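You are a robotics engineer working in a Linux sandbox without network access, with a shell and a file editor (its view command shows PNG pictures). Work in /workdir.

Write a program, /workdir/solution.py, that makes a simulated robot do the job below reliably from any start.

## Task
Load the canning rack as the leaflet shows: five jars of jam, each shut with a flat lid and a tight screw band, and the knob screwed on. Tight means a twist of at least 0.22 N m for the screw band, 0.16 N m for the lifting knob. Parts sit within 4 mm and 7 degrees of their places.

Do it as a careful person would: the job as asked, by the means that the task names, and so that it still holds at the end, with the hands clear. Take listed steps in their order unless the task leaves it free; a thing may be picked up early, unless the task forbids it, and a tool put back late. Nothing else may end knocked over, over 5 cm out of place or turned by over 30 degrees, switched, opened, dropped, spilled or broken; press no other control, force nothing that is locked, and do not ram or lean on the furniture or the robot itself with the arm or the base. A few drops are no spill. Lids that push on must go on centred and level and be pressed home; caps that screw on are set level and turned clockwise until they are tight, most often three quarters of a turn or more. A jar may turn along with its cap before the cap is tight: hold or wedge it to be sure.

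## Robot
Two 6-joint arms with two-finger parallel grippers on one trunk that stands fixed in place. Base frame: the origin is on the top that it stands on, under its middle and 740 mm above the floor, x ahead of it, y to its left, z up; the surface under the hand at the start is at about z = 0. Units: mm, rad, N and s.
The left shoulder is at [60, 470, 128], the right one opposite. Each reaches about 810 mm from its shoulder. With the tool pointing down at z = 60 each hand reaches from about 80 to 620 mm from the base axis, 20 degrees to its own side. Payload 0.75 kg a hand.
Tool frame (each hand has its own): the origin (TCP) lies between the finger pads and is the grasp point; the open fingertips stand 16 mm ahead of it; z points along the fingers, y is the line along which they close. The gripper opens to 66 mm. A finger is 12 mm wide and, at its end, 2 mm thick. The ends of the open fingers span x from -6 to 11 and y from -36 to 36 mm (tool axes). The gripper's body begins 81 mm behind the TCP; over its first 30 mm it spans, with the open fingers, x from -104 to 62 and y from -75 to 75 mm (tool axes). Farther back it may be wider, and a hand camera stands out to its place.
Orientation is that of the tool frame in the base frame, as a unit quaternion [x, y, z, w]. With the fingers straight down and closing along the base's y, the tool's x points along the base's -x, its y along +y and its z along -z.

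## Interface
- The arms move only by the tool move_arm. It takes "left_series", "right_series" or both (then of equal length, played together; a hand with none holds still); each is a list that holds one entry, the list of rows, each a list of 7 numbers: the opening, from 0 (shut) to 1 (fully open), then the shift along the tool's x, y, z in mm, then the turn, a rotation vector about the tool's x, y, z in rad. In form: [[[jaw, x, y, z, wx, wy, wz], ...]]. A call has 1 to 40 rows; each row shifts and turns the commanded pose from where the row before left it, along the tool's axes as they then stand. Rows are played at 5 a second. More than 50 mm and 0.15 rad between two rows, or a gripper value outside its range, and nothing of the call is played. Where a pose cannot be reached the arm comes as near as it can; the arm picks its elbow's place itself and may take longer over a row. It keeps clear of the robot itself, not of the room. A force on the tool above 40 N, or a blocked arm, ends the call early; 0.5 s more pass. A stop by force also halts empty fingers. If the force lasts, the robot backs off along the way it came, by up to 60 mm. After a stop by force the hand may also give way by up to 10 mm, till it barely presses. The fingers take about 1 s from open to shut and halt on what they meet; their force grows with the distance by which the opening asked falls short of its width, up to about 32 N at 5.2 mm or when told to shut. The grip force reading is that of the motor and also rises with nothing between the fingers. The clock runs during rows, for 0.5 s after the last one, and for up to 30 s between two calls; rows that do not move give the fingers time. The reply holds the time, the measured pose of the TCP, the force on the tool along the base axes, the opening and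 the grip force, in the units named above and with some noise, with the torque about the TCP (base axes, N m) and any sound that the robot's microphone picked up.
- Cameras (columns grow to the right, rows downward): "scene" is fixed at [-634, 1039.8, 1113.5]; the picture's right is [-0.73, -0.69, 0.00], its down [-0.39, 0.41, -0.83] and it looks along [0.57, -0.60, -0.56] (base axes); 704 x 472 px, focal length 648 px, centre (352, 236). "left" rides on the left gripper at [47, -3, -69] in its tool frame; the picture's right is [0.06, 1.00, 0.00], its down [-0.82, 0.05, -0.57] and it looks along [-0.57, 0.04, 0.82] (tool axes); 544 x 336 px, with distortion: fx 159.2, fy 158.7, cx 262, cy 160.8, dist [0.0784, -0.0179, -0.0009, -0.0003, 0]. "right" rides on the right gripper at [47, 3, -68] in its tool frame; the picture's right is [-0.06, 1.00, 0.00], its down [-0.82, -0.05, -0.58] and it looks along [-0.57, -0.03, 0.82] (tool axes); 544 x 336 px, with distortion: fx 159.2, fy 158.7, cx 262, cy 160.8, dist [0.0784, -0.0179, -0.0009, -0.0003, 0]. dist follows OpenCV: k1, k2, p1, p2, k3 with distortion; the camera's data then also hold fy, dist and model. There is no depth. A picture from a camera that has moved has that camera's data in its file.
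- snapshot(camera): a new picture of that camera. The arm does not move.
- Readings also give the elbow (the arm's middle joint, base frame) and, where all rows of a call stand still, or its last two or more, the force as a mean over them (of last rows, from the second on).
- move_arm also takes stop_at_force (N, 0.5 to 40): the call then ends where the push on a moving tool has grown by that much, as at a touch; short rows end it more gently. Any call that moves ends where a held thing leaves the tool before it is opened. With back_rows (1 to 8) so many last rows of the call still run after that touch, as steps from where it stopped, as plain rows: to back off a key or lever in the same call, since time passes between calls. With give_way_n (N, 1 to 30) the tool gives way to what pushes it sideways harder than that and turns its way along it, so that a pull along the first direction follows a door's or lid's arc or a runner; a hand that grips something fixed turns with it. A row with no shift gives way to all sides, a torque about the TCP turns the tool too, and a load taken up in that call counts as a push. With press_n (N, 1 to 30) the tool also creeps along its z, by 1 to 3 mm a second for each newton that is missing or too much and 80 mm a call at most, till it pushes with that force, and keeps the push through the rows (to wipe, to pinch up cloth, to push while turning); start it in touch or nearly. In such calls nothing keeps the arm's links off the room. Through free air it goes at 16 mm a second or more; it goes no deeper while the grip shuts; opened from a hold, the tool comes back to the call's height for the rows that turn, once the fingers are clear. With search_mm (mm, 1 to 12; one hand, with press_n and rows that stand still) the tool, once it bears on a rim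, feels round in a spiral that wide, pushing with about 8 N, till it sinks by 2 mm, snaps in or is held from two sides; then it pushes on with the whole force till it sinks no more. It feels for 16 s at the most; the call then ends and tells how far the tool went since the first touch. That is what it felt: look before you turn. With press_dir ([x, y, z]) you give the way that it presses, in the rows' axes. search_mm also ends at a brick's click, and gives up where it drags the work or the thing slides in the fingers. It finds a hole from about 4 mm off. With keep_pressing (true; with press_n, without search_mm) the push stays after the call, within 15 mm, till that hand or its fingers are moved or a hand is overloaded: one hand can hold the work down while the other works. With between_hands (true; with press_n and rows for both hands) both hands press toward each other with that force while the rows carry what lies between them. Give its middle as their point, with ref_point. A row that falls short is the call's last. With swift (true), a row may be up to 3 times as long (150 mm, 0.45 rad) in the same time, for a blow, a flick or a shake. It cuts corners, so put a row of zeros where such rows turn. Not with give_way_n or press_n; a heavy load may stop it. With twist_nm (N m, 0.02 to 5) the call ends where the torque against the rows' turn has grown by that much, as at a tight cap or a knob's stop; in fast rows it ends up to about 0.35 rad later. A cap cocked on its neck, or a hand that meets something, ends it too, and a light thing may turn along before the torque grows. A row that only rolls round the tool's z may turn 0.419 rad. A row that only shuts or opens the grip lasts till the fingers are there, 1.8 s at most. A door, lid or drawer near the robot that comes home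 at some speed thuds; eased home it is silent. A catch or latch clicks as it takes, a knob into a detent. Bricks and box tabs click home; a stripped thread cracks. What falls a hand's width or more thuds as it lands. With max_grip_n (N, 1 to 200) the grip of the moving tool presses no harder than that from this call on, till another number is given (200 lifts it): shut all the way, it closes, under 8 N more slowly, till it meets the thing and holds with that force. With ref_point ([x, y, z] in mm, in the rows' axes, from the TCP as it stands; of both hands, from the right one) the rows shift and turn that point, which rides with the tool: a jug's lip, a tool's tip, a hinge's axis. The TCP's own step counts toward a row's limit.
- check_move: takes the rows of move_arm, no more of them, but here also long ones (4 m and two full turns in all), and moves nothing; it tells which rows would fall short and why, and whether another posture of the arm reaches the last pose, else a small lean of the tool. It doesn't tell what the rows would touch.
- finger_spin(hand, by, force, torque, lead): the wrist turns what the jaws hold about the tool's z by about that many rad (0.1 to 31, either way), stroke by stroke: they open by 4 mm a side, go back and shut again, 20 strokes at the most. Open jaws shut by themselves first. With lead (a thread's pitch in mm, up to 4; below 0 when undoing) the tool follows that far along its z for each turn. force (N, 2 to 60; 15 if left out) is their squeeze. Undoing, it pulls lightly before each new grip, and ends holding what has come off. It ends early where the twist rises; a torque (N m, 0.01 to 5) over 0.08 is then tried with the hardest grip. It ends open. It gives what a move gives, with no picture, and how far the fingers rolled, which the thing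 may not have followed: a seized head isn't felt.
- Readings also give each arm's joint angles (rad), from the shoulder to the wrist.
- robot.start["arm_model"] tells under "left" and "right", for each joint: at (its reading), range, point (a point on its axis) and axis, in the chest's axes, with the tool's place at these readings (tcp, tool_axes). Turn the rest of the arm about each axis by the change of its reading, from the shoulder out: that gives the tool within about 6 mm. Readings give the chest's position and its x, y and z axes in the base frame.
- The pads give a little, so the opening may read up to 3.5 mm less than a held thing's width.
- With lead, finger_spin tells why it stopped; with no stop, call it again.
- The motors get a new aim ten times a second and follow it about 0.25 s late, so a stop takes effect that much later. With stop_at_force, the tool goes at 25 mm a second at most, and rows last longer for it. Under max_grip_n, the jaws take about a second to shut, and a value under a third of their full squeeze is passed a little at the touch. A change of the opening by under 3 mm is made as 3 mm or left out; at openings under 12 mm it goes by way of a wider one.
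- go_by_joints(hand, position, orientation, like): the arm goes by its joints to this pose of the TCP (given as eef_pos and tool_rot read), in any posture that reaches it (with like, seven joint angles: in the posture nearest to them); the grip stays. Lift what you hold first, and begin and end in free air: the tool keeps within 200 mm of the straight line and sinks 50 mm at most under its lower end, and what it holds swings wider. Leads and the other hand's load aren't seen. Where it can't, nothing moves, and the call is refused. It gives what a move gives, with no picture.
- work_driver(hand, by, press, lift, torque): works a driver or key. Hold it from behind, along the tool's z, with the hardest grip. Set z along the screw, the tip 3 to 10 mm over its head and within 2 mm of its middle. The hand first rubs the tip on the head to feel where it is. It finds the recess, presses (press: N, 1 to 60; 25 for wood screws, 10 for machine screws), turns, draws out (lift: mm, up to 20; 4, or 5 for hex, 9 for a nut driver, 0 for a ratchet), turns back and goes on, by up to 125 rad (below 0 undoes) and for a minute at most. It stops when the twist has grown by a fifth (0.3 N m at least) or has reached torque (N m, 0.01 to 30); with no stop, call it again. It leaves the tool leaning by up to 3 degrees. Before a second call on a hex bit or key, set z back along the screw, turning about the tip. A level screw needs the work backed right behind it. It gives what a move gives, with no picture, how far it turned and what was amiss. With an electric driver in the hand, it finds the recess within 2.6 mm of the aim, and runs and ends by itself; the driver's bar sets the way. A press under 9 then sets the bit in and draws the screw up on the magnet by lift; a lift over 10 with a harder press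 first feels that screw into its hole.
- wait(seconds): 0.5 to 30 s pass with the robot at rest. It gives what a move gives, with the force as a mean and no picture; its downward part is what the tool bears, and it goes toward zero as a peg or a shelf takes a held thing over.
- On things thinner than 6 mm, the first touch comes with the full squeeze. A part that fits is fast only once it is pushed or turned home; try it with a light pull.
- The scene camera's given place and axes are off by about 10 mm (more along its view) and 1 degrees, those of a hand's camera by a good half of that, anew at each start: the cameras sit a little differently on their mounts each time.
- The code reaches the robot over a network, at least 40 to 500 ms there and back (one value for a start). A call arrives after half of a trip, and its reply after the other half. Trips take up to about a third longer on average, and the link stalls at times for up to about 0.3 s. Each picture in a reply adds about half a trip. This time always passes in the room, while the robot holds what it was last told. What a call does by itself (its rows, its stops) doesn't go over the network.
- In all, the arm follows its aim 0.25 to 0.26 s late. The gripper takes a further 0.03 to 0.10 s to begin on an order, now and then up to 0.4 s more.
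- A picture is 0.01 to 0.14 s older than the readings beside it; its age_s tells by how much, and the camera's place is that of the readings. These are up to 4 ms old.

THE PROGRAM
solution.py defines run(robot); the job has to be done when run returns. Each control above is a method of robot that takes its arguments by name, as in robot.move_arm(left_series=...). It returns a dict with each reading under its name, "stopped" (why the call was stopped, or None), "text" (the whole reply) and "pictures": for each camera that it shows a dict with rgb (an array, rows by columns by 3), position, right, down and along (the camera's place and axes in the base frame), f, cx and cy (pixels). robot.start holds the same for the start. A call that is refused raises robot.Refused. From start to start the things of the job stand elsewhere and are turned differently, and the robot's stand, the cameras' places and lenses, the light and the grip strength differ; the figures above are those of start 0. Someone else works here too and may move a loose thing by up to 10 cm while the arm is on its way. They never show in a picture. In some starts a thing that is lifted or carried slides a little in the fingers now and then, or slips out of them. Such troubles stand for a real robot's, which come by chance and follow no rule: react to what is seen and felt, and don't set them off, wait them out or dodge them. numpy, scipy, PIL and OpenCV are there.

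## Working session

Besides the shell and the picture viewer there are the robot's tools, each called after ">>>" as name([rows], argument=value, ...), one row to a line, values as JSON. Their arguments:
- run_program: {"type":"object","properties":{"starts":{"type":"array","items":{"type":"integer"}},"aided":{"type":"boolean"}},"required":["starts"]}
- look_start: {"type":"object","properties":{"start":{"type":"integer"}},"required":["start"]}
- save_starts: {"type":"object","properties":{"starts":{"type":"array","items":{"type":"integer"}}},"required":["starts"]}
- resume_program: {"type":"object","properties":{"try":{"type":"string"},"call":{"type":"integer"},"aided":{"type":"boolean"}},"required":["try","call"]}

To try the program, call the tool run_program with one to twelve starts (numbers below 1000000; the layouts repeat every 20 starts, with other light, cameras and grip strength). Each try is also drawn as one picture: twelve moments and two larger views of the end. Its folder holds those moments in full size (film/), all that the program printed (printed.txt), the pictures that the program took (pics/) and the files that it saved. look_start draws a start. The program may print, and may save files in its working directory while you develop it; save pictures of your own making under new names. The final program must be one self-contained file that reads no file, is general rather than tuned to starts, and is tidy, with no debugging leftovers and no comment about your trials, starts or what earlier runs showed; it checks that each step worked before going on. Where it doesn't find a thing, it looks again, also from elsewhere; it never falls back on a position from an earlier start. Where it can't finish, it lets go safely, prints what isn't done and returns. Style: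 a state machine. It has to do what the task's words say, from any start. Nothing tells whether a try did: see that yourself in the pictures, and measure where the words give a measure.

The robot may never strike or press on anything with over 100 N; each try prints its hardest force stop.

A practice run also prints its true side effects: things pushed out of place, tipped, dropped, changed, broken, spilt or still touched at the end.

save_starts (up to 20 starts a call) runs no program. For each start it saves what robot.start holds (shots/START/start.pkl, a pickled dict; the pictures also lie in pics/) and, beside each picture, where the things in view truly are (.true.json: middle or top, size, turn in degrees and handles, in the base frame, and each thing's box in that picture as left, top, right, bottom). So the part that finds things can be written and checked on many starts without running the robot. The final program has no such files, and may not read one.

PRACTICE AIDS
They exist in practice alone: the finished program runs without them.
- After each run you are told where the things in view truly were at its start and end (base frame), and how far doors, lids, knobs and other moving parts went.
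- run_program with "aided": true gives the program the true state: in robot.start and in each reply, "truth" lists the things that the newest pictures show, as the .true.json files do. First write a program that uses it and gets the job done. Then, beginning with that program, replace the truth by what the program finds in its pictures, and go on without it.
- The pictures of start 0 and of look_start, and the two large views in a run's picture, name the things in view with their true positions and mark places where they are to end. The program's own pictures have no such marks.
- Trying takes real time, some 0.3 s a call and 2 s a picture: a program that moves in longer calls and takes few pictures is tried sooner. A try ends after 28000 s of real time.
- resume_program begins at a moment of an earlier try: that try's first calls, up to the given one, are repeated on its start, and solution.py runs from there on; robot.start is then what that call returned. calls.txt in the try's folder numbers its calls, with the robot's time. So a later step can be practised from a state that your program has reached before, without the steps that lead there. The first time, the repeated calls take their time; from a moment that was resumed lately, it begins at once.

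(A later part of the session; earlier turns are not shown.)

```bash
cd /workdir; sed -n 1,440p dev/p6_job.py
```

```text
# ---------------------------------------------------------------- the job

SLOT_RADIUS, RING_TOP, POST_TOP, POST_WIDTH = 70.0, 31.0, 100.0, 11.0
THREAD_LEAD, BAND_TRAVEL = 4.0, 5.0
KNOB_LEAD, KNOB_THREAD = 1.25, 12 * np.pi  # its sinking in one turn, and the turn that takes it down the post
BAND_TWIST, KNOB_TWIST = 0.52, 0.3  # N m as read, well over what the job asks, since the readings hold friction
TIP = np.array([2.6, 0.0, 16.0])
CLEAR = 145.0
MOST_TRIES = 10
EMPTY, JARRED, LIDDED, STARTED, SEATED, TIGHT = range(6)

# Its arm; how far below its top the fingertips go; the grip in N; how far its top rests above the rim
# (or the post's tip) that takes it; the length of the fit; and how far past its rest the hand aims.
Handling = namedtuple("Handling", "side depth grip rest entry beyond")
HANDLING = {JAR: Handling("right", 30.0, 200, 0.0, 25.0, 2.0), LID: Handling("left", 4.5, 12, 2.5, 3.0, -1.5),
            BAND: Handling("left", 11.0, 200, 9.5, 9.0, 1.5), KNOB: Handling("right", 15.0, 200, 23.5, 3.0, 2.0)}
STRETCH = {"left": ((70, 20), (640, 580)), "right": ((40, -540), (640, -60))}
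OUTLOOKS = {"left": [(230, 150, 0), (370, 170, 0), (370, 330, 0), (230, 330, 0), (380, 450, 0), (240, 240, -1.5), (300, 400, 1.4)],
            "right": [(180, -250, 0), (340, -280, 0), (420, -330, 0), (260, -400, 0), (330, -180, 0), (200, -280, 1.8), (340, -380, -1.2)]}
PARK = {"left": (290, 370, 215), "right": (290, -370, 215)}
WORK_SPOT, FRONT_RING = np.array([208.0, -36.0]), -0.41
NUDGES = [(0, 0), (0, 0), (1.5, 0), (-1.5, 0), (0, 1.5), (0, -1.5)]


def holding_jar(jar, way):
    """The tool's pose that pinches a jar's body, coming in low from the side that way points to."""
    return reaching(hand_axes(way + np.pi, np.pi / 2 - 0.42), [2.6, 0, 11], [*jar[:2, 3], 44])


def turning_band(jar, way):
    """The tool's pose that pinches a jar's band, leaning away from the hand that holds the jar."""
    return reaching(hand_axes(way + 0.08, 0.47), [2.6, 0, 13], [*jar[:2, 3], 69])


class Slot:
    """A wire ring of the rack, or its post: how far it is loaded and screwed, and where each arm has seen its rim."""

    def __init__(self, place):
        self.place, self.stage, self.rims, self.turned = place, EMPTY, {}, 0.0


class Job:
    """The state machine: each state is a method that returns the next one."""

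    def __init__(self, robot):
        self.hands = {side: Hand(robot, side) for side in ("left", "right")}
        self.left, self.right = self.hands.values()
        self.slots = [Slot(SLOT_RADIUS * level(np.pi / 2 + i * 2 * np.pi / 5) + JAR.top * UP) for i in range(5)]
        self.post = Slot(POST_TOP * UP)
        self.loose = {kind: [] for kind in HANDLING}
        self.taken = {kind: [] for kind in HANDLING}
        self.fallen, self.mishaps = [], []
        self.rack = self.kind = self.slot = self.thing = self.fall = None
        self.resume = self.fit_cameras
        self.tries = Counter()

    @property
    def troubles(self):
        return Trouble, self.left.robot.Refused, np.linalg.LinAlgError

    # ---- where things are

    @property
    def hand(self):
        return self.hands[HANDLING[self.kind].side]

    @property
    def seat(self):
        """The pose that the thing of the present step is to have."""
        return raised(self.rim(self.slot, self.hand), HANDLING[self.kind].rest)

    def other(self, hand):
        return self.left if hand is self.right else self.right

    def rim(self, slot, hand):
        """The pose of the rim of the slot's jar, or of the post's tip, as this hand knows it."""
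        return slot.rims.get(hand.side, slot.rims.get("right", frame(origin=apply(self.rack, slot.place))))

    def note(self, kind, view, *guesses):
        """Updates the list of loose things of a kind from a view of their side of the table and round the guesses."""
        corners = np.array([*STRETCH[HANDLING[kind].side], *(g[:2, 3] + by for g in guesses for by in (-70, 70))])
        found = [f for f in find_things(kind, view, corners.min(0), corners.max(0), *guesses) if apart(f[0], self.rack) > PLATE_RADIUS]
        for pose, quality in found:
            quality -= np.linalg.norm(view.eye - pose[:3, 3]) / 1500
            near = [t for t in self.loose[kind] if apart(t[0], pose) < 0.8 * kind.width]
            if all(quality > q for _, q in near):
                self.forget(kind, pose)
                self.loose[kind].append((pose, quality))
        if kind is JAR and self.mishaps:
            fallen = find_fallen_jars(self.without_jars(view), corners.min(0) - 60, corners.max(0) + 60)
            self.fallen = fallen + [old for old in self.fallen if all(np.linalg.norm(old - new) > 45 for new in fallen)]
        return [pose for pose, _ in found]

    def without_jars(self, view):
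        """The view without the jars that are known to stand on the table or in the rack."""
        view = copy(view)
        for top in [pose for pose, _ in self.loose[JAR]] + [self.rim(s, self.right) for s in self.slots if s.stage > EMPTY]:
            view.hide(top, JAR.width / 2 + 1, JAR.height)
        return view

    def glimpses(self):
        """The places near the rack where the knob may be, but hasn't been seen from close by."""
        return [pose for pose, quality in self.loose[KNOB] if quality < 1 and apart(pose, self.rack) < 280]

    def forget(self, kind, pose):
        self.loose[kind] = [t for t in self.loose[kind] if apart(t[0], pose) >= 0.8 * kind.width]

    def see_rack(self, view):
        """The rack's pose in a view, or None. It takes more holes to bear out a move than a rack at rest."""
        best, most = None, 0.0
        for guess in [self.rack, *likely_racks(view, self.rack[:2, 3])]:
            rack, count = track_rack(view, guess, (4, 4, 1.5, 0.006, 0.006, 0.03))
            move, spots = self.rack_move(rack), len(dark_spots(view, (-65, -65), (65, 65), rack))
            score = count * np.interp(move, (5, 30), (1, 0.8))
            if score > most and count >= (max(10, 0.35 * spots) if move < 6 else max(25, 0.45 * spots)):
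                best, most = rack, score
        print('    rack', round(most), None if best is None else difference(best, self.rack))  #dbg
        return best

    def rack_move(self, rack):
        """How far the rack's rings have gone if it has this pose."""
        return max(np.linalg.norm(apply(rack, s.place) - apply(self.rack, s.place)) for s in self.slots)

    def follow_rack(self, view, exact):
        """Takes over where a view shows the rack: exactly, or only if it was moved. Tells whether it shows."""
        rack = self.see_rack(view)
        if rack is None:
            return False
        rack = frame(rot(UP * heading_of(rack[:3, 0])), rack[:3, 3] * [1, 1, 0])
        moved = self.rack_move(rack) > 6
        if moved:
            print('    RACK MOVED', difference(rack, self.rack))  #dbg
            for slot in self.slots:
                slot.rims = {side: rack @ inv(self.rack) @ rim for side, rim in slot.rims.items()}
        if moved or exact:
            self.rack = rack
        return True

    def jar_shows(self, hand, view):
        """Tells whether a view shows one of the rack's jars where it is known to be."""
        for slot in self.slots:
            if slot.stage > EMPTY:
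                kind = (JAR, LID, BAND)[min(slot.stage, STARTED) - 1]
                top = raised(self.rim(slot, hand), HANDLING[kind].rest - BAND_TRAVEL * (slot.stage > STARTED))
                seen, quality = fit_thing(kind, [view], top, [1.5, 1.5, 1, 0.01, 0.01])
                if quality > 0.6 and apart(seen, top) < 3.5:
                    return True
        return False

    # ---- how the hands get there

    def obstacles(self):
        """What stands on the table: (x, y, radius, top) each."""
        things = [(self.rim(self.post, self.right), 6, 0) if self.post.stage == EMPTY else (self.rim(self.post, self.right), 16, 22)]
        things += [(self.rim(s, self.right), 33, RING_TOP - JAR.top) for s in self.slots]
        things += [(self.rim(s, self.right), 29, 9.5 if s.stage == STARTED else 4.5) for s in self.slots if s.stage > EMPTY]
        things += [(p, kind.width / 2, 2) for kind, loose in self.loose.items() for p, _ in loose]
        things += [(frame(origin=middle), 42, 38) for middle in self.fallen]
        things += [(p, 16, -3) for p in self.taken[LID]]  # the stands of the lids
        return np.array([(*p[:2, 3], radius, p[2, 3] + more) for p, radius, more in things])

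    def carry(self, hand, pose, hover):
        """Carries what the hand holds to this far above a pose. It clears any jar unless the places of all are known."""
        known = len(self.loose[JAR]) + len(self.fallen) + sum(s.stage > EMPTY for s in self.slots) + (hand.kind is JAR)
        floor = BAND.top if known >= len(self.slots) else JAR.top
        hand.carry(hand.above(pose, pose[2, 3] + hover), self.obstacles(), floor)

    def clearance(self, pose, width, own):
        """How far the gripper at this pose keeps from all but the thing at own."""
        posts = [(0, 0, 52, 70), (0, 0, 40, 900), (*self.rack[:2, 3], PLATE_RADIUS + 3, PLATE_TOP)]
        posts += [(*hand.shoulder[:2], 100, 195) for hand in self.hands.values()]
        posts += [post for post in self.obstacles() if np.linalg.norm(post[:2] - own[:2, 3]) > 25]
        points, posts = apply(pose, gripper_points(width)), np.array(posts)
        gaps = np.maximum(np.linalg.norm(points[:, None, :2] - posts[:, :2], axis=2) - posts[:, 2], points[:, 2:] - posts[:, 3])
        behind = max(own[0, 3] + 45, 405) + 0.4 * points[:, 2] - points[:, 0]  # the leaflet leans behind the things
        body = points[(points - pose[:3, 3]) @ pose[:3, 2] < -50]
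        return min(gaps.min(), behind.min(), body[:, 2].min() - MAT_TOP)

    def mishaps_at(self, pose):
        return sum(apart(pose, p) < 15 and np.linalg.norm(difference(pose, p)[3:]) < 0.25 for p in self.mishaps)

    def best_heading(self, hand, pose_at, own, least=60.0):
        """The heading near the arm's own bearing at which the tool's pose is best reached and clear, or None; and its cost."""
        bearing, best = hand.bearing(own[:3, 3]), None
        lift = max(25.0, HANDLING[self.kind].depth + 8) * (own[:3, 2] if own[2, 2] > 0.85 else UP)
        for turn in sorted(np.arange(-3.0, 3.01, 0.2), key=abs):
            if 3 * abs(turn) >= least:
                break
            pose = pose_at(bearing + turn)
            cost = 3 * abs(turn) + 0.5 * max(0.0, np.linalg.norm(hand.wrist(raised(pose, 25))) - 562)
            cost += 10 * self.mishaps_at(pose)
            if cost < least and hand.posture(pose) is not None and hand.posture(shifted(pose, lift)) is not None:
                gap = self.clearance(pose, FULL_OPENING, own)
                cost += 2 * max(0.0, 12 - gap)
                if gap > 0 and cost < least:
                    best, least = bearing + turn, cost
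        return best, least

    def best_lean(self, hand, kind, *tops):
        """The lean with which the hand best takes or sets a thing at all these poses, and its heading at the first."""
        best, least = None, 100.0
        for lean in (0.0,) if kind is KNOB else sorted(np.arange(-0.56, 0.57, 0.08).round(2), key=abs):
            cost, headings = 15 * abs(lean), []
            for top in tops:
                heading, more = self.best_heading(hand, lambda a: self.grasp(kind, top, a, lean), top, least - cost)
                cost, headings = cost + more, headings + [heading]
            if None not in headings:
                best, least = (lean, headings[0]), cost
        if best is None:
            raise Trouble(f"the {hand.side} arm can't reach the {kind.name} at {np.round(tops[0][:3, 3])}")
        return best

    def free_sweep(self, hand, own, longest):
        """The first heading and the angle of the longest clockwise stroke that the upright hand can make there."""
        headings = hand.bearing(own[:3, 3]) + np.arange(2.8, -2.81, -0.2)
        poses = [frame(hand_axes(a), own[:3, 3]) for a in headings]
        free = [hand.posture(pose) is not None and self.clearance(pose, FULL_OPENING, own) > 5 for pose in poses]
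        strokes = [(i, n) for n in range(round(longest / 0.2), 4, -1) for i in sorted(range(len(free) - n), key=lambda i: abs(i + n / 2 - 14))
                   if all(free[i:i + n + 1])]
        if not strokes:
            raise Trouble(f"the {hand.side} hand has no room to turn at {np.round(own[:2, 3])}")
        return headings[strokes[0][0]], 0.2 * strokes[0][1]

    def best_hands(self, jar):
        """The hand that holds a jar and the side that it comes from, with the most room for both hands."""
        outward, options = heading_of(jar[:3, 3] - self.rack[:3, 3]), []
        for holder, sign in ((self.left, 1), (self.right, -1)):
            for way in sign * np.arange(0.4, 2.7, 0.1):
                if abs(wrap(way - outward)) > 1.0:
                    continue
                hold, turn, turner = holding_jar(jar, way), turning_band(jar, way), self.other(holder)
                back = shifted(hold, 25 * level(way))
                postures = [holder.posture(pose, -1) for pose in (hold, back, raised(back, 110))]
                if any(q is None or q[4] > -0.2 for q in postures) or any(turner.posture(raised(turn, up)) is None for up in (0, 65)):
                    continue
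                gaps = [self.clearance(pose, FULL_OPENING, jar) for pose in (hold, back, turn)]
                options.append((np.minimum(gaps, 18).min() + 0.05 * np.minimum(gaps, 25).sum() - 3 * abs(abs(way) - 1.5), holder.side, way))
        if not options or max(options)[0] < -1:
            raise Trouble("the hands have no room at a jar")
        print('    hands', max(options))  #dbg
        return self.hands[max(options)[1]], max(options)[2]

    @staticmethod
    def grasp(kind, thing, heading, lean):
        """The tool's pose that takes the thing."""
        axes = swing(UP, thing[:3, 2]) @ hand_axes(heading, lean)
        return reaching(axes, TIP * [0.3, 1, 1] if kind is KNOB else TIP, thing[:3, 3] - HANDLING[kind].depth * thing[:3, 2])

    @staticmethod
    def setting(hand, seat, heading):
        """The tool's pose that puts what it holds at the seat."""
        axes = hand_axes(heading)
        return reaching(swing(axes @ hand.held[:3, 2], seat[:3, 2]) @ axes, hand.held[:3, 3], seat[:3, 3])

    def park(self, hand):
        pose = frame(hand_axes(0), PARK[hand.side])
        if hand.q[4] < 0:
            hand.swing_to(hand.posture(pose))
        elif apart(hand.pose, pose) > 20:
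            hand.fly(pose, CLEAR)

    def withdraw(self, hand):
        """Opens the hand and takes it out, back along its fingers and then up."""
        if hand.pose[2, 3] < CLEAR - 12:
            hand.let_go()
            if hand.q[4] < 0:
                back = shifted(hand.pose, -25 * unit(hand.pose[:3, 2] * [1, 1, 0]))
                hand.move(back, raised(back, 155 - back[2, 3]))
            else:
                hand.move(shifted(hand.pose, -22 * hand.pose[:3, 2]), hand.above(hand.pose, CLEAR), step=[12, 30])

    def views_of(self, hand, top, lean, heading):
        """Views of a place in the rack: from where the hand is if that is above it, and then from several sides."""
        if apart(hand.pose, top) < 25 and hand.pose[2, 3] < top[2, 3] + 85:
            yield hand.look()
        for turn, height in ((0, 45), (0.5, 60), (-0.5, 60)):
            pose = hand.within_reach(frame(hand_axes(heading + turn, lean), top[:3, 3] + height * UP))
            if pose is not None and self.clearance(pose, FULL_OPENING, top) > 3:
                hand.fly(pose, CLEAR)
                yield hand.look()

    def look_at(self, hand, kind, top, lean, heading, spread):
        """Measures a thing in the rack from above; None if it doesn't show."""
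        for view in self.views_of(hand, top, lean, heading):
            seen, quality = fit_thing(kind, [view], top, spread)
            print('    look', kind.name, seen[:3, 3].round(1), difference(seen, top)[:5], '%.2f %.2f' % (quality, face_share(kind, view, seen)))  #dbg
            if is_there(kind, view, seen, quality):
                return seen
            self.follow_rack(view, False)
        return None

    def set_down(self, hand, seat, heading, entry, beyond):
        """Lowers what the hand holds toward the seat; gives the height that is left."""
        foot = apply(hand.held, -hand.kind.height * UP)
        left = hand.lower(self.setting(hand, seat, heading), foot, entry, beyond)
        if not hand.holds():
            raise Trouble(f"the {hand.kind.name} slipped out of the fingers")
        return left

    @staticmethod
    def thread_takes(hand, sweep):
        """Turns the knob onto the post and tries it with a light pull; if it comes off, the hand turns back."""
        was = hand.pose  #dbg
        hand.play(hand.bear(4) + hand.roll(sweep))
        low = hand.pose[2, 3]
        hand.play(hand.bear(-6) + hand.still(2))
        print('    thread', low - was[2, 3], hand.pose[:3, 3] - was[:3, 3], hand.twist, hand.width)  #dbg
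        if not hand.holds():
            raise Trouble("the knob slipped out of the fingers")
        if hand.pose[2, 3] - low < 2.5:
            return True
        hand.play(hand.roll(-sweep))
        return False

    # ---- states: getting ready

    def fit_cameras(self):
        """Finds where each camera sits on its hand, and its colour cast."""
        for hand in (self.right, self.left):
            views = [hand.look()]
            for width in (40, 20, 55, 30):
                hand.set_jaw(width)
                views.append(hand.look())
                mount = find_mount(views[-3:], hand.nominal) if len(views) >= 3 else None
                if mount is not None:
                    break
            hand.set_jaw(FULL_OPENING)
            if mount is None:
                raise Trouble(f"the {hand.side} camera doesn't show its fingers")
            hand.mount, hand.cast = mount, views[0].wood_cast()
        self.resume = self.fit_arms
        return self.resume

    def fit_arms(self):
        """Finds the errors of the joint readings, by looking at the rack from several sides with each hand."""
        sightings = []
        for hand in (self.left, self.right):
            self.park(self.other(hand))
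            place, count = None, 0
            if sightings:
                place = (self.left.forward(sightings[-1][1])[0] @ sightings[-1][2])[:3, 3]
            for turn, back, height, lean in ((0, 130, 230, 0.15), (0.7, 70, 170, 0.3), (-0.7, 70, 170, 0.3), (0, 30, 200, 0.4),
                                             (0, 150, 150, 0), (0.4, 110, 240, 0.2), (-0.4, 110, 240, 0.2), (0, 190, 260, 0.3)):
                aim = np.array([330.0, -40, 0]) if place is None else place
                heading = hand.bearing(aim) + turn
                pose = hand.within_reach(frame(hand_axes(heading, lean), aim * [1, 1, 0] - back * level(heading) + height * UP))
                if pose is None or np.hypot(*pose[:2, 3]) < 190 or count >= 5:
                    continue
                hand.fly(pose, CLEAR)
                view = hand.look()
                rack = search_rack(view, (120, -220), (540, 140))
                if rack is not None and track_rack(view, rack)[1] >= 70:
                    sightings.append((hand, hand.q.copy(), inv(view.tool) @ rack))
                    place, count = rack[:3, 3], count + 1
            if count < 3:
                raise Trouble(f"the {hand.side} hand doesn't see the rack")
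        self.rack, agreeing = find_offsets([self.left, self.right], sightings)
        print("    offsets", np.degrees([self.left.offsets, self.right.offsets]).ravel(), len(sightings), self.rack[:3, 3])  #dbg
        if len(agreeing) < len(sightings) - 1 or min(map(agreeing.count, self.hands.values())) < 3:
            self.left.offsets, self.right.offsets = np.zeros((2, 6))
            raise Trouble("the sightings of the rack don't agree")
        self.resume = self.fetch_rack
        return self.resume

    def rack_spot(self, views):
        """The bare place on the table that lies nearest to where both arms work best."""
        bare = False
        for view in views:
            wood, seen, points = view.plan(view.colours["wood"], (40, -260), (540, 180), 0.0, 2.0)
            bare = bare | (seen & (wood > 0.5))
        bare |= np.linalg.norm(points[..., :2] - self.rack[:2, 3], axis=2) < PLATE_RADIUS + 6
        bare = ndimage.binary_closing(np.pad(bare, 2, "edge"), iterations=2)[2:-2, 2:-2]
        room = 2.0 * ndimage.distance_transform_edt(np.pad(bare, 1))[1:-1, 1:-1]
        off = np.linalg.norm((points[..., :2] - WORK_SPOT) * [1.5, 1], axis=2)
        cost = off + 1.5 * np.maximum(114 - room, 0) + 30 * np.maximum(PLATE_RADIUS + 4 - room, 0)
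        best = np.unravel_index(np.argmin(cost), cost.shape)
        print("    spot", points[best], room[best])  #dbg
        if room[best] < PLATE_RADIUS or off[best] > 70:
            raise Trouble("there is no bare place for the rack")
        return points[best]

    def fetch_rack(self):
        """Carries the empty rack by its post to where both arms reach all of it."""
        hand, views = self.right, []
        for x, y, heading in ((200, -40, 1.3), (200, -160, 0.9), (190, -100, 0)):
            hand.fly(frame(hand_axes(heading), (x, y, 250)), CLEAR)
            views.append(hand.look())
            self.note(JAR, views[-1])
        self.follow_rack(views[-1], True)
        spot = self.rack_spot(views)
        heading = hand.bearing(self.rack[:3, 3])

        def hold(lean):
            return reaching(hand_axes(heading, lean), TIP, apply(self.rack, 62 * UP))

        lean = next((v for v in (0, 0.1, 0.2, 0.3, 0.4) if hand.posture(raised(hold(v), 35)) is not None), 0.4)
        hand.jaw = 45 / FULL_OPENING
        hand.fly(hand.above(shifted(hold(lean), -25 * level(heading)), CLEAR), CLEAR)
        before = self.rack
        if not self.follow_rack(hand.look(), True) or apart(self.rack, before) > 15:
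            raise Trouble("the rack isn't where it was")
        hand.move(raised(hold(lean), 25), hold(lean), step=20)
        hand.settle_at(hold(lean), within=1.2)
        hand.grip(POST_WIDTH)
        taken = hand.pose
        turn = min((wrap(FRONT_RING - heading_of(self.rack[:3, :3] @ s.place)) for s in self.slots), key=abs)
        goal = nudged(self.rack, np.r_[spot - self.rack[:3, 3], 0, 0, turn])
        put = goal @ inv(self.rack) @ taken
        hand.settle_at(raised(taken, 22), within=4)
        hand.move(raised(put, 22), step=15)
        hand.settle_at(raised(put, 10), within=2)
        hand.move(raised(put, -1), step=4, free=False)
        print('    down', difference(hand.pose, put), turn)  #dbg
        self.rack = hand.pose @ inv(taken) @ self.rack
        self.withdraw(hand)
        hand.move(shifted(hand.pose, -40 * level(heading) + 25 * UP))
        if not self.follow_rack(hand.look(), True) or np.linalg.norm(difference(self.rack, goal) * [1, 1, 0, 0, 0, 100]) > 12:
            raise Trouble("the rack isn't where it was to go")
        self.resume = self.plan
        return self.resume

    # ---- states: loading

    def plan(self):
        """Picks the next step, in the leaflet's order."""
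        self.resume = self.plan
        stage = min(slot.stage for slot in self.slots)
        self.loose.update({kind: [] for kind in (JAR, LID, BAND)[:stage]})
        self.fallen = [] if stage > EMPTY else self.fallen
        if stage == SEATED and self.glimpses():
            return self.review
        if stage == TIGHT:
            self.kind, self.slot = KNOB, self.post
            if self.post.stage > EMPTY:
                return self.finish if self.post.stage == TIGHT else self.screw_knob
        else:
            self.kind = (JAR, LID, BAND)[min(stage, LIDDED)]
            shoulder = self.hand.shoulder
            self.slot = max((s for s in self.slots if s.stage == stage), key=lambda s: np.linalg.norm(apply(self.rack, s.place) - shoulder))
```

```bash
cd /workdir; sed -n 441,874p dev/p6_job.py
```

```text
            if stage >= STARTED:
                return self.run_down if stage == STARTED else self.tighten
        self.park(self.other(self.hand))
        if self.kind is LID and "left" not in self.slot.rims:
            return self.sight_rims
        return self.find if self.fall is None else self.seek

    def sight_rims(self):
        """Measures the rims of the open jars with the hand that will shut them."""
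        hand = self.left
        for slot in self.slots:
            if "left" not in slot.rims:
                guess = self.rim(slot, hand)
                seen = self.look_at(hand, JAR, guess, *self.best_lean(hand, LID, guess), [2.5, 2.5, 1.5, 0.01, 0.01])
                if seen is None:
                    raise Trouble("a jar's rim doesn't show")
                slot.rims["left"] = upright(seen)
        return self.plan

    def find(self):
        """Finds a loose thing of the kind and looks at it from above."""
        kind, hand = self.kind, self.hand
        hand.jaw = 1.0
        outlooks, tried = list(OUTLOOKS[hand.side]), []
        for _ in range(25):
            if kind is JAR and self.fallen:
                return self.examine_jar
            guesses = [t for t in self.loose[kind] if sum(apart(t[0], pose) < 20 for pose in tried) < 2]
            if not guesses:
                if not outlooks:
                    break
                x, y, heading = outlooks.pop(0)
                hand.fly(frame(hand_axes(heading), (x, y, 230)), CLEAR)
                view = hand.look()
                for other in HANDLING:
                    if HANDLING[other].side == hand.side:
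                        self.note(other, view)
                continue
            guess = max(guesses, key=lambda t: (t[1] >= 1, min(t[1], 0.7) - apart(t[0], self.rack) / 3000))[0]
            self.forget(kind, guess)
            tried.append(guess)
            try:
                lean, heading = self.best_lean(hand, kind, guess, self.seat)
            except Trouble:
                continue
            print('    guess', guess[:3, 3], guess[:3, 2], lean, heading)  #dbg
            for turn in (0, 0.8):
                hand.fly(hand.above(frame(hand_axes(heading + turn, lean), guess[:3, 3]), max(CLEAR, guess[2, 3] + 95)), CLEAR)
                near = [pose for pose in self.note(kind, hand.look(), guess) if apart(pose, guess) < 25]
                if kind is JAR and self.fallen:
                    break
                if near:
                    self.thing = near[0]
                    return self.examine_knob if kind is KNOB else self.pick
        raise Trouble(f"no loose {kind.name} is to be seen within reach")

    def seek(self):
        """Looks from above round the place where a hand lost a thing."""
        hand, place, self.fall = self.hand, self.fall, None
        for turn in (1.2, 0):
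            hand.fly(frame(hand_axes(hand.bearing(place) + turn), [*place[:2], 200]), CLEAR)
            view = hand.look()
            self.follow_rack(view, False)
            self.note(self.kind, view, frame(origin=[*place[:2], self.kind.top]))
        return self.find

    def views_round(self, middle, height):
        """The right hand's views of a place from three sides."""
        hand, views = self.right, []
        hand.rise(CLEAR)
        for turn in (-1.1, 1.1, 0):
            heading = hand.bearing(middle) + turn
            pose = hand.within_reach(frame(hand_axes(heading), middle - 30 * abs(turn) * level(heading) + height * UP))
            if pose is not None and self.clearance(pose, FULL_OPENING, frame(origin=middle)) > 3:
                hand.travel(pose)
                views.append(hand.look())
        if not views:
            raise Trouble(f"the right hand can't look at {np.round(middle)}")
        return views

    def examine_knob(self):
        """Tells which way up the knob rests."""
        middle = self.thing[:3, 3] - MIDDLE[KNOB] * UP
        self.forget(KNOB, self.thing)
        self.thing, quality = fit_knob(self.views_round(middle, 55), middle)
        print('    knob', self.thing[:3, 3], self.thing[:3, 2], '%.2f' % quality)  #dbg
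        if quality < 0.55:
            raise Trouble("the knob isn't where it was seen")
        return self.pick if self.thing[2, 2] > 0.85 else self.stand_up

    def examine_jar(self):
        """Tells how a fallen jar lies or leans."""
        middle = self.fallen.pop(0)
        self.thing, quality = fit_fallen_jar([self.without_jars(view) for view in self.views_round(middle, 105)], middle)
        middle, axis = apply(self.thing, -MIDDLE[JAR] * UP), self.thing[:3, 2]
        print('    jar', middle, axis, '%.2f' % quality)  #dbg
        if quality < 0.5 or any(apart(self.rim(s, self.right), frame(origin=middle)) < 30 for s in self.slots if s.stage > EMPTY):
            raise Trouble("a fallen jar isn't where it was seen")
        if axis[2] < 0.4 and middle[2] < MAT_TOP + JAR.width / 2 + 5:
            self.thing = reaching(tilted_axes(LYING[JAR], heading_of(axis)), -MIDDLE[JAR] * UP, middle)
        return self.pick if axis[2] > 0.95 else self.stand_up

    def fallen_grasps(self, thing, leans):
        """The tool's poses that take a fallen thing, leaning toward its foot: (room, pose), the roomiest first."""
        hand, middle, grasps = self.right, apply(thing, -MIDDLE[self.kind] * UP), []
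        way = heading_of(thing[:3, 2]) if thing[2, 2] > -0.85 else hand.bearing(middle) + np.pi / 2
        for lean, side in product(leans, (1, -1)):
            pose = reaching(hand_axes(way + np.pi * (side > 0), side * lean), [2.6, 0, 10], middle)
            back = shifted(pose, -40 * pose[:3, 2])
            if all(q is not None and q[4] > 0.3 for q in map(hand.posture, (pose, back, raised(back, 50)))):
                grasps.append((self.clearance(pose, FULL_OPENING, frame(origin=middle)), pose))
        return sorted((g for g in grasps if g[0] > 0), key=lambda g: -g[0])

    def free_seats(self, tilt):
        """Poses at this tilt on the places that the jars or the fallen thing leave free, the roomiest first."""
        kind, posts = self.kind, self.obstacles()
        spots = [pose[:2, 3] for pose in self.taken[JAR]]
        spots += [np.mean(spots, 0)] if spots else []
        spots += [apply(self.thing, -MIDDLE[kind] * UP)[:2]] if kind is JAR else []
        rooms = [min((np.linalg.norm(posts[:, :2] - spot, axis=1) - posts[:, 2]).min(), np.linalg.norm(spot - self.rack[:2, 3]) - PLATE_RADIUS)
                 for spot in spots]
        spots = [np.r_[spots[k], MAT_TOP] for k in np.argsort(rooms)[::-1] if rooms[k] > np.hypot(kind.width, kind.height * (tilt > 0)) / 2 + 3]
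        if tilt == 0:
            return [resting(kind, spot, 0, 0) for spot in spots]
        seats = [resting(kind, spot, tilt, way) for spot in spots for way in np.arange(0, 6, 0.5)]
        return sorted(seats, key=lambda seat: -sum(room for room, _ in self.fallen_grasps(seat, (0.8, 0.9))))

    def stand_up(self):
        """Turns a fallen thing up, by a quarter turn at most; where the hand has no room to lean, it lays it elsewhere first."""
        hand, kind, tilt = self.right, self.kind, angle(self.thing[:3, 2], UP)
        raised_to = 0 if tilt < 2.2 else LYING[kind]
        leans = [lean for lean in (0, 0.3, 0.55, 0.72, 0.8, 0.9) if abs(tilt - raised_to - lean) < 1]
        self.fall, options = self.thing[:3, 3], []
        for leans, goal, detour in ((leans, raised_to, 0), ([0], max(tilt, LYING[kind]), 40)):
            for (room, pose), seat in product(self.fallen_grasps(self.thing, leans)[:4], self.free_seats(goal)[:3]):
                hand.held = inv(pose) @ self.thing
                heading, cost = self.best_heading(hand, lambda a: self.setting(hand, seat, a), seat)
                if heading is not None:
                    cost += detour + 50 * self.mishaps_at(pose) - 2 * min(room, 12) + 0.3 * len(options)
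                    options.append((cost, pose, seat, heading))
        if not options:
            raise Trouble(f"the fallen {kind.name} can't be reached")
        return self.turn_up(*min(options, key=lambda option: option[0])[1:])

    def turn_up(self, pose, seat, heading):
        """Takes the fallen thing with the tool at this pose and sets it on the seat."""
        hand, kind = self.right, self.kind
        print('    stand', pose[:3, 2], seat[:3, 3], seat[:3, 2], heading)  #dbg
        self.mishaps.append(pose)  # if it comes to another try, another grasp goes first
        hand.fly(shifted(pose, -40 * pose[:3, 2]), CLEAR)
        hand.settle_at(pose, within=1.5, step=10)
        hand.take(kind, self.thing, HANDLING[kind].grip)
        hand.fly(raised(self.setting(hand, seat, heading), 25), CLEAR)
        self.set_down(hand, seat, heading, 4, MAT_TOP + 2)
        self.withdraw(hand)
        middle, self.fall = apply(seat, -MIDDLE[kind] * UP), None
        if kind is JAR and seat[2, 2] < 0.5:
            self.fallen.insert(0, middle)
        else:
            self.forget(kind, seat)
            self.loose[kind].append((frame(origin=[*middle[:2], kind.top]), 1.0))
        return self.find

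    def pick(self):
        """Measures the thing from close by, takes it and lifts it."""
        kind, hand, how = self.kind, self.hand, HANDLING[self.kind]
        self.forget(kind, self.thing)
        lean, heading = self.best_lean(hand, kind, self.thing, self.seat)
        for _ in range(3):
            guess = self.thing
            hand.move(hand.above(shifted(self.grasp(kind, guess, heading, lean), (how.depth + 28) * guess[:3, 2] * [1, 1, 0]), guess[2, 3] + 44))
            view = hand.look()
            self.thing, quality = fit_standing(kind, view, guess, 2.5, 0.07)
            print('    near', self.thing[:3, 3].round(1), self.thing[:3, 2], '%.2f %.2f' % (quality, face_share(kind, view, self.thing)), lean)  #dbg
            if not is_there(kind, view, self.thing, quality):
                self.note(kind, view)
                raise Trouble(f"the {kind.name} isn't where it was seen")
            if angle(self.thing[:3, 2], UP) < 0.085:
                self.thing = upright(self.thing)
            if apart(self.thing, guess) < 4 and angle(self.thing[:3, 2], guess[:3, 2]) < 0.08:
                break
        pose, axis = self.grasp(kind, self.thing, heading, lean), self.thing[:3, 2]
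        if how.depth > 15:
            hand.move(shifted(pose, (how.depth + 8) * axis), settle=0)
        hand.line_up(pose, TIP, 2.0, axis)
        hand.inch(TIP, apply(pose, TIP))
        print('    at', apply(hand.pose, TIP) - apply(pose, TIP), difference(hand.pose, pose)[3:])  #dbg
        hand.take(kind, self.thing, how.grip)
        if apart(self.thing, self.rack) > PLATE_RADIUS:
            self.taken[kind].append(self.thing)
        hand.move(shifted(pose, 15 * axis), hand.above(pose, pose[2, 3] + 32), step=[10, 20])
        hand.check_hold(hand.look())
        return self.place

    def place(self):
        """Carries the thing to its place and sets it in."""
        kind, hand, slot, how = self.kind, self.hand, self.slot, HANDLING[self.kind]
        for _ in range(3):
            seat = self.seat
            heading = self.best_heading(hand, lambda a: self.setting(hand, seat, a), seat)[0]
            if heading is None:
                raise Trouble(f"the {kind.name}'s place can't be reached")
            if kind is KNOB:
                heading, sweep = self.free_sweep(hand, seat, 5.2)
            self.carry(hand, self.setting(hand, seat, heading), 50)
            self.resume = self.plan if kind is KNOB else self.inspect
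            view = hand.look()
            hand.check_hold(view)
            if not self.follow_rack(view, hand is self.right) and not self.jar_shows(hand, view):
                raise Trouble("the rack doesn't show")
            if apart(self.seat, seat) < 8:
                break
        for nudge in NUDGES:
            left = self.set_down(hand, shifted(self.seat, [*nudge, 0]), heading, how.entry, how.beyond)
            if kind is KNOB and left < 4.0 and self.thread_takes(hand, sweep):
                slot.stage, slot.turned = STARTED, sweep
                self.withdraw(hand)
                return self.plan
            if kind is not KNOB and left < 4.0 - how.beyond:
                self.withdraw(hand)
                return self.inspect
            hand.move(raised(hand.pose, how.entry + 18 - left), step=10)
            hand.check_hold(hand.look())
        raise Trouble(f"the {kind.name} doesn't go into its place")

    def inspect(self):
        """Checks that the thing sits in its place; one that sits badly is taken again."""
        kind, hand, slot, seat = self.kind, self.hand, self.slot, self.seat
        self.resume = self.inspect
        for view in self.views_of(hand, seat, *self.best_lean(hand, kind, seat)):
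            seen, quality = fit_thing(kind, [view], seat, [2.5, 2.5, 0.5, 0.01, 0.01] if kind is LID else [2.5, 2.5, 2.5, 0.05, 0.05])
            face = face_share(kind, view, seen)
            print('    placed', seen[:3, 3].round(1), difference(seen, seat)[:5], '%.2f %.2f' % (quality, face), 'jam %.3f' % share_of(view, "jam", seat, [14, 17, 19, 21]))  #dbg
            if kind is LID:
                sits = face > 0.7 and (quality < 0.7 or apart(seen, seat) < 3.5) and share_of(view, "jam", seat, [14, 17, 19, 21]) < 0.02
            else:
                sits = face > 0.3 and quality > 0.6 and np.linalg.norm(difference(seen, seat) * [1, 1, 1, 40, 40, 0]) < 5.0
            if sits:
                if kind is JAR:
                    slot.rims["right"] = frame(origin=[*seen[:2, 3], JAR.top])
                slot.stage += 1
                return self.plan
            self.thing, quality = fit_thing(kind, [view], seat, [6, 6, 4, 0.15, 0.15])
            print('    badly', self.thing[:3, 3].round(1), difference(self.thing, seat)[:5], '%.2f %.2f' % (quality, face_share(kind, view, self.thing)))  #dbg
            if quality > 0.7 and face_share(kind, view, self.thing) > 0.5 and np.linalg.norm(difference(self.thing, seat) * [1, 1, 1, 40, 40, 0]) > 4.5:
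                return self.pick
        return self.plan

    # ---- states: screwing

    def run_down(self):
        """Turns a band down its thread until the jar turns along."""
        hand, slot = self.right, self.slot
        self.park(self.left)
        guess = raised(self.rim(slot, hand), HANDLING[BAND].rest)
        heading, sweep = self.free_sweep(hand, guess, 3.4)
        top = self.look_at(hand, BAND, guess, 0, heading, [2.5, 2.5, 2.5, 0.03, 0.03])
        if top is None:
            raise Trouble("a band doesn't show")
        print('    sweep', heading - hand.bearing(top[:3, 3]), sweep)  #dbg
        strokes = int(np.ceil(9.4 / sweep))
        for stroke in range(strokes):
            sunk = min(BAND_TRAVEL, stroke * sweep * THREAD_LEAD / (2 * np.pi))
            hand.settle_at(frame(hand_axes(heading), [*top[:2, 3], guess[2, 3] + 8 - sunk]), within=1.5, step=12)
            hand.grip(BAND.width)
            was = hand.pose  #dbg
            turned = hand.play(hand.bear(9) + hand.roll(sweep))
            print('    stroke', turned, hand.width, '%.2f' % hand.twist, hand.pose[:3, 3] - was[:3, 3])  #dbg
            hand.let_go()
            if not turned:
                raise Trouble("the hand was stopped while it turned a band")
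            if stroke < strokes - 1:
                hand.play(hand.roll(-sweep))
        hand.move(raised(hand.pose, 36), step=15)
        seen, quality = fit_thing(BAND, [hand.look()], raised(top, -BAND_TRAVEL), [2.5, 2.5, 2.5, 0.03, 0.03])
        print('    after', seen[:3, 3].round(1), difference(seen, top)[:5], '%.2f' % quality)  #dbg
        if quality > 0.6:
            change = (seen[:3, 3] - slot.rims.get("right", seen)[:3, 3]) * [1, 1, 0]
            slot.rims = {side: shifted(rim, change) for side, rim in slot.rims.items()}
        hand.rise(CLEAR)
        if quality > 0.6 and seen[2, 3] > guess[2, 3] - 0.4 * BAND_TRAVEL:
            raise Trouble("a band didn't go down its thread")
        slot.stage = SEATED
        return self.plan

    def review(self):
        """Looks from above at what was only glimpsed where the hands will need the room."""
        hand, guess = self.right, self.glimpses()[0]
        self.forget(KNOB, guess)
        self.park(self.left)
        hand.fly(frame(hand_axes(hand.bearing(guess[:3, 3])), [*guess[:2, 3], CLEAR]), CLEAR)
        self.loose[KNOB] += [(pose, 1.0) for pose, _ in find_things(KNOB, hand.look(), guess[:2, 3] - 25, guess[:2, 3] + 25)]
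        return self.plan

    def tighten(self):
        """One hand holds the jar while the other twists its band tight."""
        slot = self.slot
        holder, way = self.best_hands(self.rim(slot, self.right))
        turner = self.other(holder)
        self.park(turner)
        if holder.q[4] > 0:
            self.park(holder)
        hold = holding_jar(self.rim(slot, holder), way)
        back = shifted(hold, 25 * level(way))
        holder.jaw = turner.jaw = 1.0
        holder.swing_to(holder.posture(raised(back, 110), -1))
        holder.move(raised(back, 15))
        holder.settle_at(back, within=1.5)
        holder.look()  #dbg
        holder.move(hold, step=10)
        print('    holder', difference(holder.pose, hold))  #dbg
        holder.grip(JAR.width)
        holder.play(holder.bear(0))
        print('    holder', holder.width, difference(holder.pose, hold))  #dbg
        guess = raised(self.rim(slot, turner), HANDLING[BAND].rest - BAND_TRAVEL)
        turner.fly(raised(turning_band(guess, way), 65), CLEAR)
        top, quality = fit_thing(BAND, [turner.look()], guess, [2.5, 2.5, 1.5, 0.02, 0.02])
        print('    band', difference(top, guess)[:5], '%.2f' % quality)  #dbg
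        pose = turning_band(top if quality > 0.55 else guess, way)
        turner.move(raised(pose, 18))
        turner.settle_at(pose, within=1.5, step=8)
        turner.grip(BAND.width)
        slot.stage = TIGHT if turner.wring(BAND_TWIST, 0.025) else STARTED
        self.withdraw(turner)
        self.park(turner)
        self.withdraw(holder)
        if slot.stage != TIGHT:
            raise Trouble("a band didn't come tight")
        return self.plan

    def screw_knob(self):
        """Turns the knob down the post: quickly in a soft grip, near its seat slowly in a hard one. Then twists it tight."""
        hand, post, tight = self.right, self.post, False
        self.park(self.left)
        heading, sweep = self.free_sweep(hand, self.seat, 5.2)
        for view in self.views_of(hand, self.seat, 0, heading):
            view.hide(self.seat, KNOB.width / 2 + 2, KNOB.height)
            if self.follow_rack(view, True):
                break
        else:
            raise Trouble("the rack doesn't show")
        middle, height = self.seat[:2, 3], self.seat[2, 3] - 6
        hand.travel(frame(hand_axes(heading), [*middle, height + 40]))
        for _ in range(10):
            sunk = KNOB_LEAD * min(post.turned, KNOB_THREAD) / (2 * np.pi)
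            hand.settle_at(frame(hand_axes(heading), [*middle, height - sunk]), within=1.5, step=12)
            hand.grip(KNOB.width, 16)
            was = hand.pose  #dbg
            start, quick = hand.q[5], np.clip(KNOB_THREAD - 1.0 - post.turned, 0.05, sweep)
            free = hand.play(hand.roll(quick), twist_nm=0.13) and hand.twist < 0.13
            print('    stroke', free, hand.width, '%.2f %.2f' % (hand.twist, hand.q[5]), hand.pose[:3, 3] - was[:3, 3], hand.reply['stopped'])  #dbg
            if quick < sweep or not free:
                hand.grip(KNOB.width)
                hand.play(hand.bear(12))  # the push keeps the rack from turning along
                rest = max(0.1, sweep - hand.roll_sign * (hand.q[5] - start))
                if not hand.play(hand.roll(rest, 0.07), twist_nm=0.1) or hand.twist > 0.13:
                    print('    slow', hand.width, '%.2f %.2f' % (hand.twist, hand.q[5]), hand.pose[:3, 3] - was[:3, 3], hand.reply['stopped'])  #dbg
                    tight = hand.wring(KNOB_TWIST, 0.014)
            post.turned += hand.roll_sign * (hand.q[5] - start)
            middle = hand.pose[:2, 3]  # the light rack goes where the fingers take it
            hand.let_go()
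            if tight:
                break
            hand.play(hand.roll(hand.roll_sign * (start - hand.q[5])))
        hand.move(raised(hand.pose, 35), hand.above(hand.pose, CLEAR + 20), step=[15, 30])
        print('    knob', post.turned, tight, middle - self.seat[:2, 3])  #dbg
        if not tight or post.turned < 0.75 * KNOB_THREAD:
            raise Trouble("the knob isn't down and tight")
        post.stage = TIGHT
        return self.plan

    # ---- states: the end

    def finish(self):
        """Takes the hands clear."""
        for hand in sorted(self.hands.values(), key=lambda h: h.q[4] < 0):
            self.park(hand)
        print("Done: five jars are shut tight in the rack, and the knob is screwed on.")

    def recover(self):
        """Gets both hands free after a step that did not work; what they hold goes back where it came from."""
        for hand in sorted(self.hands.values(), key=lambda h: h.q[4] < 0):
            hand.play(hand.still(1))
            self.mishaps.append(hand.pose)
            if hand.kind is not None:
                self.fall = (self.thing if hand.holds() else hand.pose)[:3, 3]
            if hand.holds():
                hand.check_hold(hand.look())
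                heading = self.best_heading(hand, lambda a: self.setting(hand, self.thing, a), self.thing)[0]
                if heading is None:
                    heading = hand.bearing(self.thing[:3, 3])
                self.carry(hand, self.setting(hand, self.thing, heading), 35)
                self.set_down(hand, self.thing, heading, 8, HANDLING[hand.kind].beyond)
            self.withdraw(hand)
            hand.jaw, hand.kind = 1.0, None
            if hand.q[4] < 0:
                self.park(self.other(hand))
                self.park(hand)
        return self.resume

    def give_up(self):
        """Lets go, takes the hands clear and prints what isn't done."""
        for hand in sorted(self.hands.values(), key=lambda h: h.q[4] < 0):
            for step in (self.withdraw, Hand.let_go, self.park):
                try:
                    step(hand)
                except self.troubles as trouble:
                    print(f"give_up: {trouble}")
        for stage, what in ((JARRED, "jars aren't in the rack"), (LIDDED, "lids aren't on"), (STARTED, "bands aren't on"), (TIGHT, "bands aren't tight")):
            count = sum(slot.stage < stage for slot in self.slots)
            if count:
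                print(f"Not done: {count} of the 5 {what}.")
        if self.post.stage < TIGHT:
            print("Not done: the knob isn't screwed tight.")

    def step(self, state):
        """Runs a state and gives the next. A state that keeps coming up with nothing gained ends the job."""
        progress = (state.__name__, self.resume.__name__ if self.slot is None else sum(s.stage for s in self.slots + [self.post]))
        self.tries[progress] += 1
        if self.tries[progress] > MOST_TRIES:
            return self.give_up
        try:
            return state()
        except self.troubles as trouble:
            print(f"{state.__name__}: {trouble}")
            print('    TROUBLE')  #dbg
            return self.recover


def run(robot):
    job = Job(robot)
    state = job.fit_cameras
    while state is not None:
        state = job.step(state)
```

```bash
cd /workdir; cat dev/harness.py; cat dev/full.py; cat dev/res.py; cat dev/pr.sh dev/sm.sh; ls runs/029_start187 | head; grep -n "can't reach" runs/029_start187/printed.txt | head -3
```

```text
"""dev only: runs a Job with checkpoints; resumes from a checkpoint"""
import sys,pickle,traceback,time,os,json; sys.path.insert(0,'/workdir/dev')
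import core
from core import *
from rec import Recorder
np.set_printoptions(precision=2,suppress=True,linewidth=200)
KINDS={k.name:k for k in (JAR,LID,BAND,KNOB)}
class P(pickle.Pickler):
    def persistent_id(s,o):
        if isinstance(o,Recorder): return 'robot'
        if isinstance(o,Kind): return o.name
def save(job,state,robot):
    os.makedirs('ck',exist_ok=True); P(open('ck/%03d.pkl'%robot.n,'wb')).dump((job,state.__name__ if state else None))
def load(path,robot):
    class U(pickle.Unpickler):
        def persistent_load(s,i): return robot if i=='robot' else KINDS[i]
    job,name=U(open(path,'rb')).load()
    if robot is not None: robot.n=int(os.path.basename(path)[:-4])
    return job,name
def loop(job,state,robot,stop=None):
    try:
        while state:
            save(job,state,robot); print('[%d] %s'%(robot.n,state.__name__),job.kind.name if job.kind else '',job.slots.index(job.slot) if job.slot in job.slots else '','t=%.0f'%max(h.reply['time'] for h in job.hands.values()),flush=True)
            if stop and stop(job,state): break
            robot.tag=state.__name__
            state=job.step(state)
        save(job,state,robot); print('[%d] end'%robot.n,[s.stage for s in job.slots],job.post.stage)
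    except Exception: traceback.print_exc(file=sys.stdout)
    finally: robot.save()
import sys; sys.path.insert(0,'/workdir/dev')
from exp import *
def run(robot):
    robot=Recorder(robot); job=Job(robot); loop(job,job.fit_cameras,robot); print(' '*2600+'.')
import sys,os; sys.path.insert(0,'/workdir/dev')
from exp import *
CK='/workdir/runs/022_start112/ck/713.pkl'
def run(robot):
    robot=Recorder(robot); job,name=load(CK,robot)
    for s in job.slots+[job.post]: s.__dict__.setdefault('turned',0.0)
    loop(job,getattr(job,name),robot)
    h=job.right; p=job.rim(job.post,h)
    for back,z,lean in ((70,170,0.3),(110,140,0.7)):
        a=h.bearing(p[:3,3]); h.fly(h.within_reach(frame(hand_axes(a,lean),p[:3,3]*[1,1,0]-back*level(a)+z*UP)),CLEAR); h.look()
        print('TRUTH',[(t['centre'],t['tilt']) for t in robot.truth or [] if 'knob' in t['name']])
    job.park(h); print(' '*2600+'.')
#!/bin/bash
# dev/pr.sh RUNDIR from to  (line numbers as in sm.sh)
grep -vE "stops so far|hardest press|torque grew" /workdir/runs/$1/printed.txt | sed -n "$2,$3p" | cut -c1-170
#!/bin/bash
# summary of runs: dev/sm.sh 022
for d in /workdir/runs/$1_*; do echo "== $(basename $d)"; grep -vE "stops so far|hardest press|torque grew" $d/printed.txt | grep -nE "^[a-z_]+: |NOTE|^Done|^Not done|Traceback|RACK MOVED|\] end" | cut -c1-130 | head -${2:-14}; done
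calls.txt
ck
film
film.png
pics
printed.txt
rec.stream
solution.py
88:pick: the right arm can't reach [ 184. -366.   94.]
121:pick: the right arm can't reach [ 184. -365.   94.]
130:pick: the right arm can't reach [ 183. -364.   94.]
```

```bash
cd /workdir; dev/pr.sh 029_start187 72 100; ls runs/029_start187/ck | tr '\n' ' '; cat dev/exp.py
```

```text
    rack 49 [-0.33 -0.07  0.46  0.   -0.   -0.  ]
      inch [ 0.66  0.3  -1.54]
      inch [ 0.54 -0.32  0.19]
      inch [-0.57 -0.63 -1.41]
      inch [-0.05 -0.89 -0.68]
      down 16.0 [ 0.18  1.12 17.14] [-1.4, -1.5, 1.5]
      down 7.0 [0.68 1.39 9.1 ] [-1.0, -1.6, 1.6]
      down -2.0 [1.19 1.61 0.05] [-0.9, 0.0, 5.6]
[140] inspect jar 0 t=226
    placed [271.4 -71.3  73.7] [ 1.07  0.27  1.65 -0.03 -0.02] 0.91 1.00 jam 0.754
[141] plan jar 0 t=226
[141] find jar 3 t=226
    guess [ 186.78 -364.56   72.28] [-0.26 -0.02  0.97] -0.4 0.6933909200261257
[143] pick jar 3 t=232
    near [ 186.1 -367.3   70.1] [-0.26 -0.01  0.97] 0.86 1.00 -0.16
    near [ 185.4 -366.9   70.1] [-0.28  0.02  0.96] 0.88 1.00 -0.16
pick: the right arm can't reach [ 184. -366.   94.]
    TROUBLE
[147] recover jar 3 t=237
[151] plan jar 3 t=242
[151] find jar 3 t=242
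    guess [ 379.59 -368.93   73.61] [0.   0.01 1.  ] 0.16 0.30619896664951185
[153] pick jar 3 t=245
    near [ 378.9 -369.4   73.9] [-0. -0.  1.] 0.95 1.00 0.16
      inch [-1.31  1.    0.56]
      inch [-0.52 -0.11 -1.32]
      inch [-0.01 -0.81 -0.97]
      inch [0.41 0.05 0.03]
    at [0.58 0.7  0.25] [ 0.   -0.01  0.01]
000.pkl 012.pkl 036.pkl 059.pkl 061.pkl 073.pkl 091.pkl 092.pkl 094.pkl 104.pkl 115.pkl 116.pkl 118.pkl 128.pkl 140.pkl 141.pkl 143.pkl 147.pkl 151.pkl 153.pkl 165.pkl 177.pkl 178.pkl 182.pkl 186.pkl 190.pkl 194.pkl 198.pkl 202.pkl 206.pkl 210.pkl 214.pkl 218.pkl 222.pkl 226.pkl 230.pkl 236.pkl 240.pkl 244.pkl 248.pkl 252.pkl 256.pkl 260.pkl 264.pkl 268.pkl 272.pkl 276.pkl 280.pkl 284.pkl 288.pkl 292.pkl 296.pkl 300.pkl 303.pkl from harness import *
def tr(robot,near):
    s=''; y={}
    for t in sorted(robot.truth or [],key=lambda t:t['name']):
        m=np.array(t['centre'])
        if (np.linalg.norm(m[:2]-near[:2])<25 or 'rack' in t['name']) and 'lid' not in t['name']: s+=' %s %s y%d t%d'%(t['name'][-4:],m.astype(int),t['yaw'],t['tilt']); y[t['name'][-3:]]=t['yaw']
    return s+(' rel %d'%((y['jar']-y['and'])%360) if 'jar' in y and 'and' in y else '')
def end(robot):
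    robot.save(); print('\n'*3+' '*2000)
```

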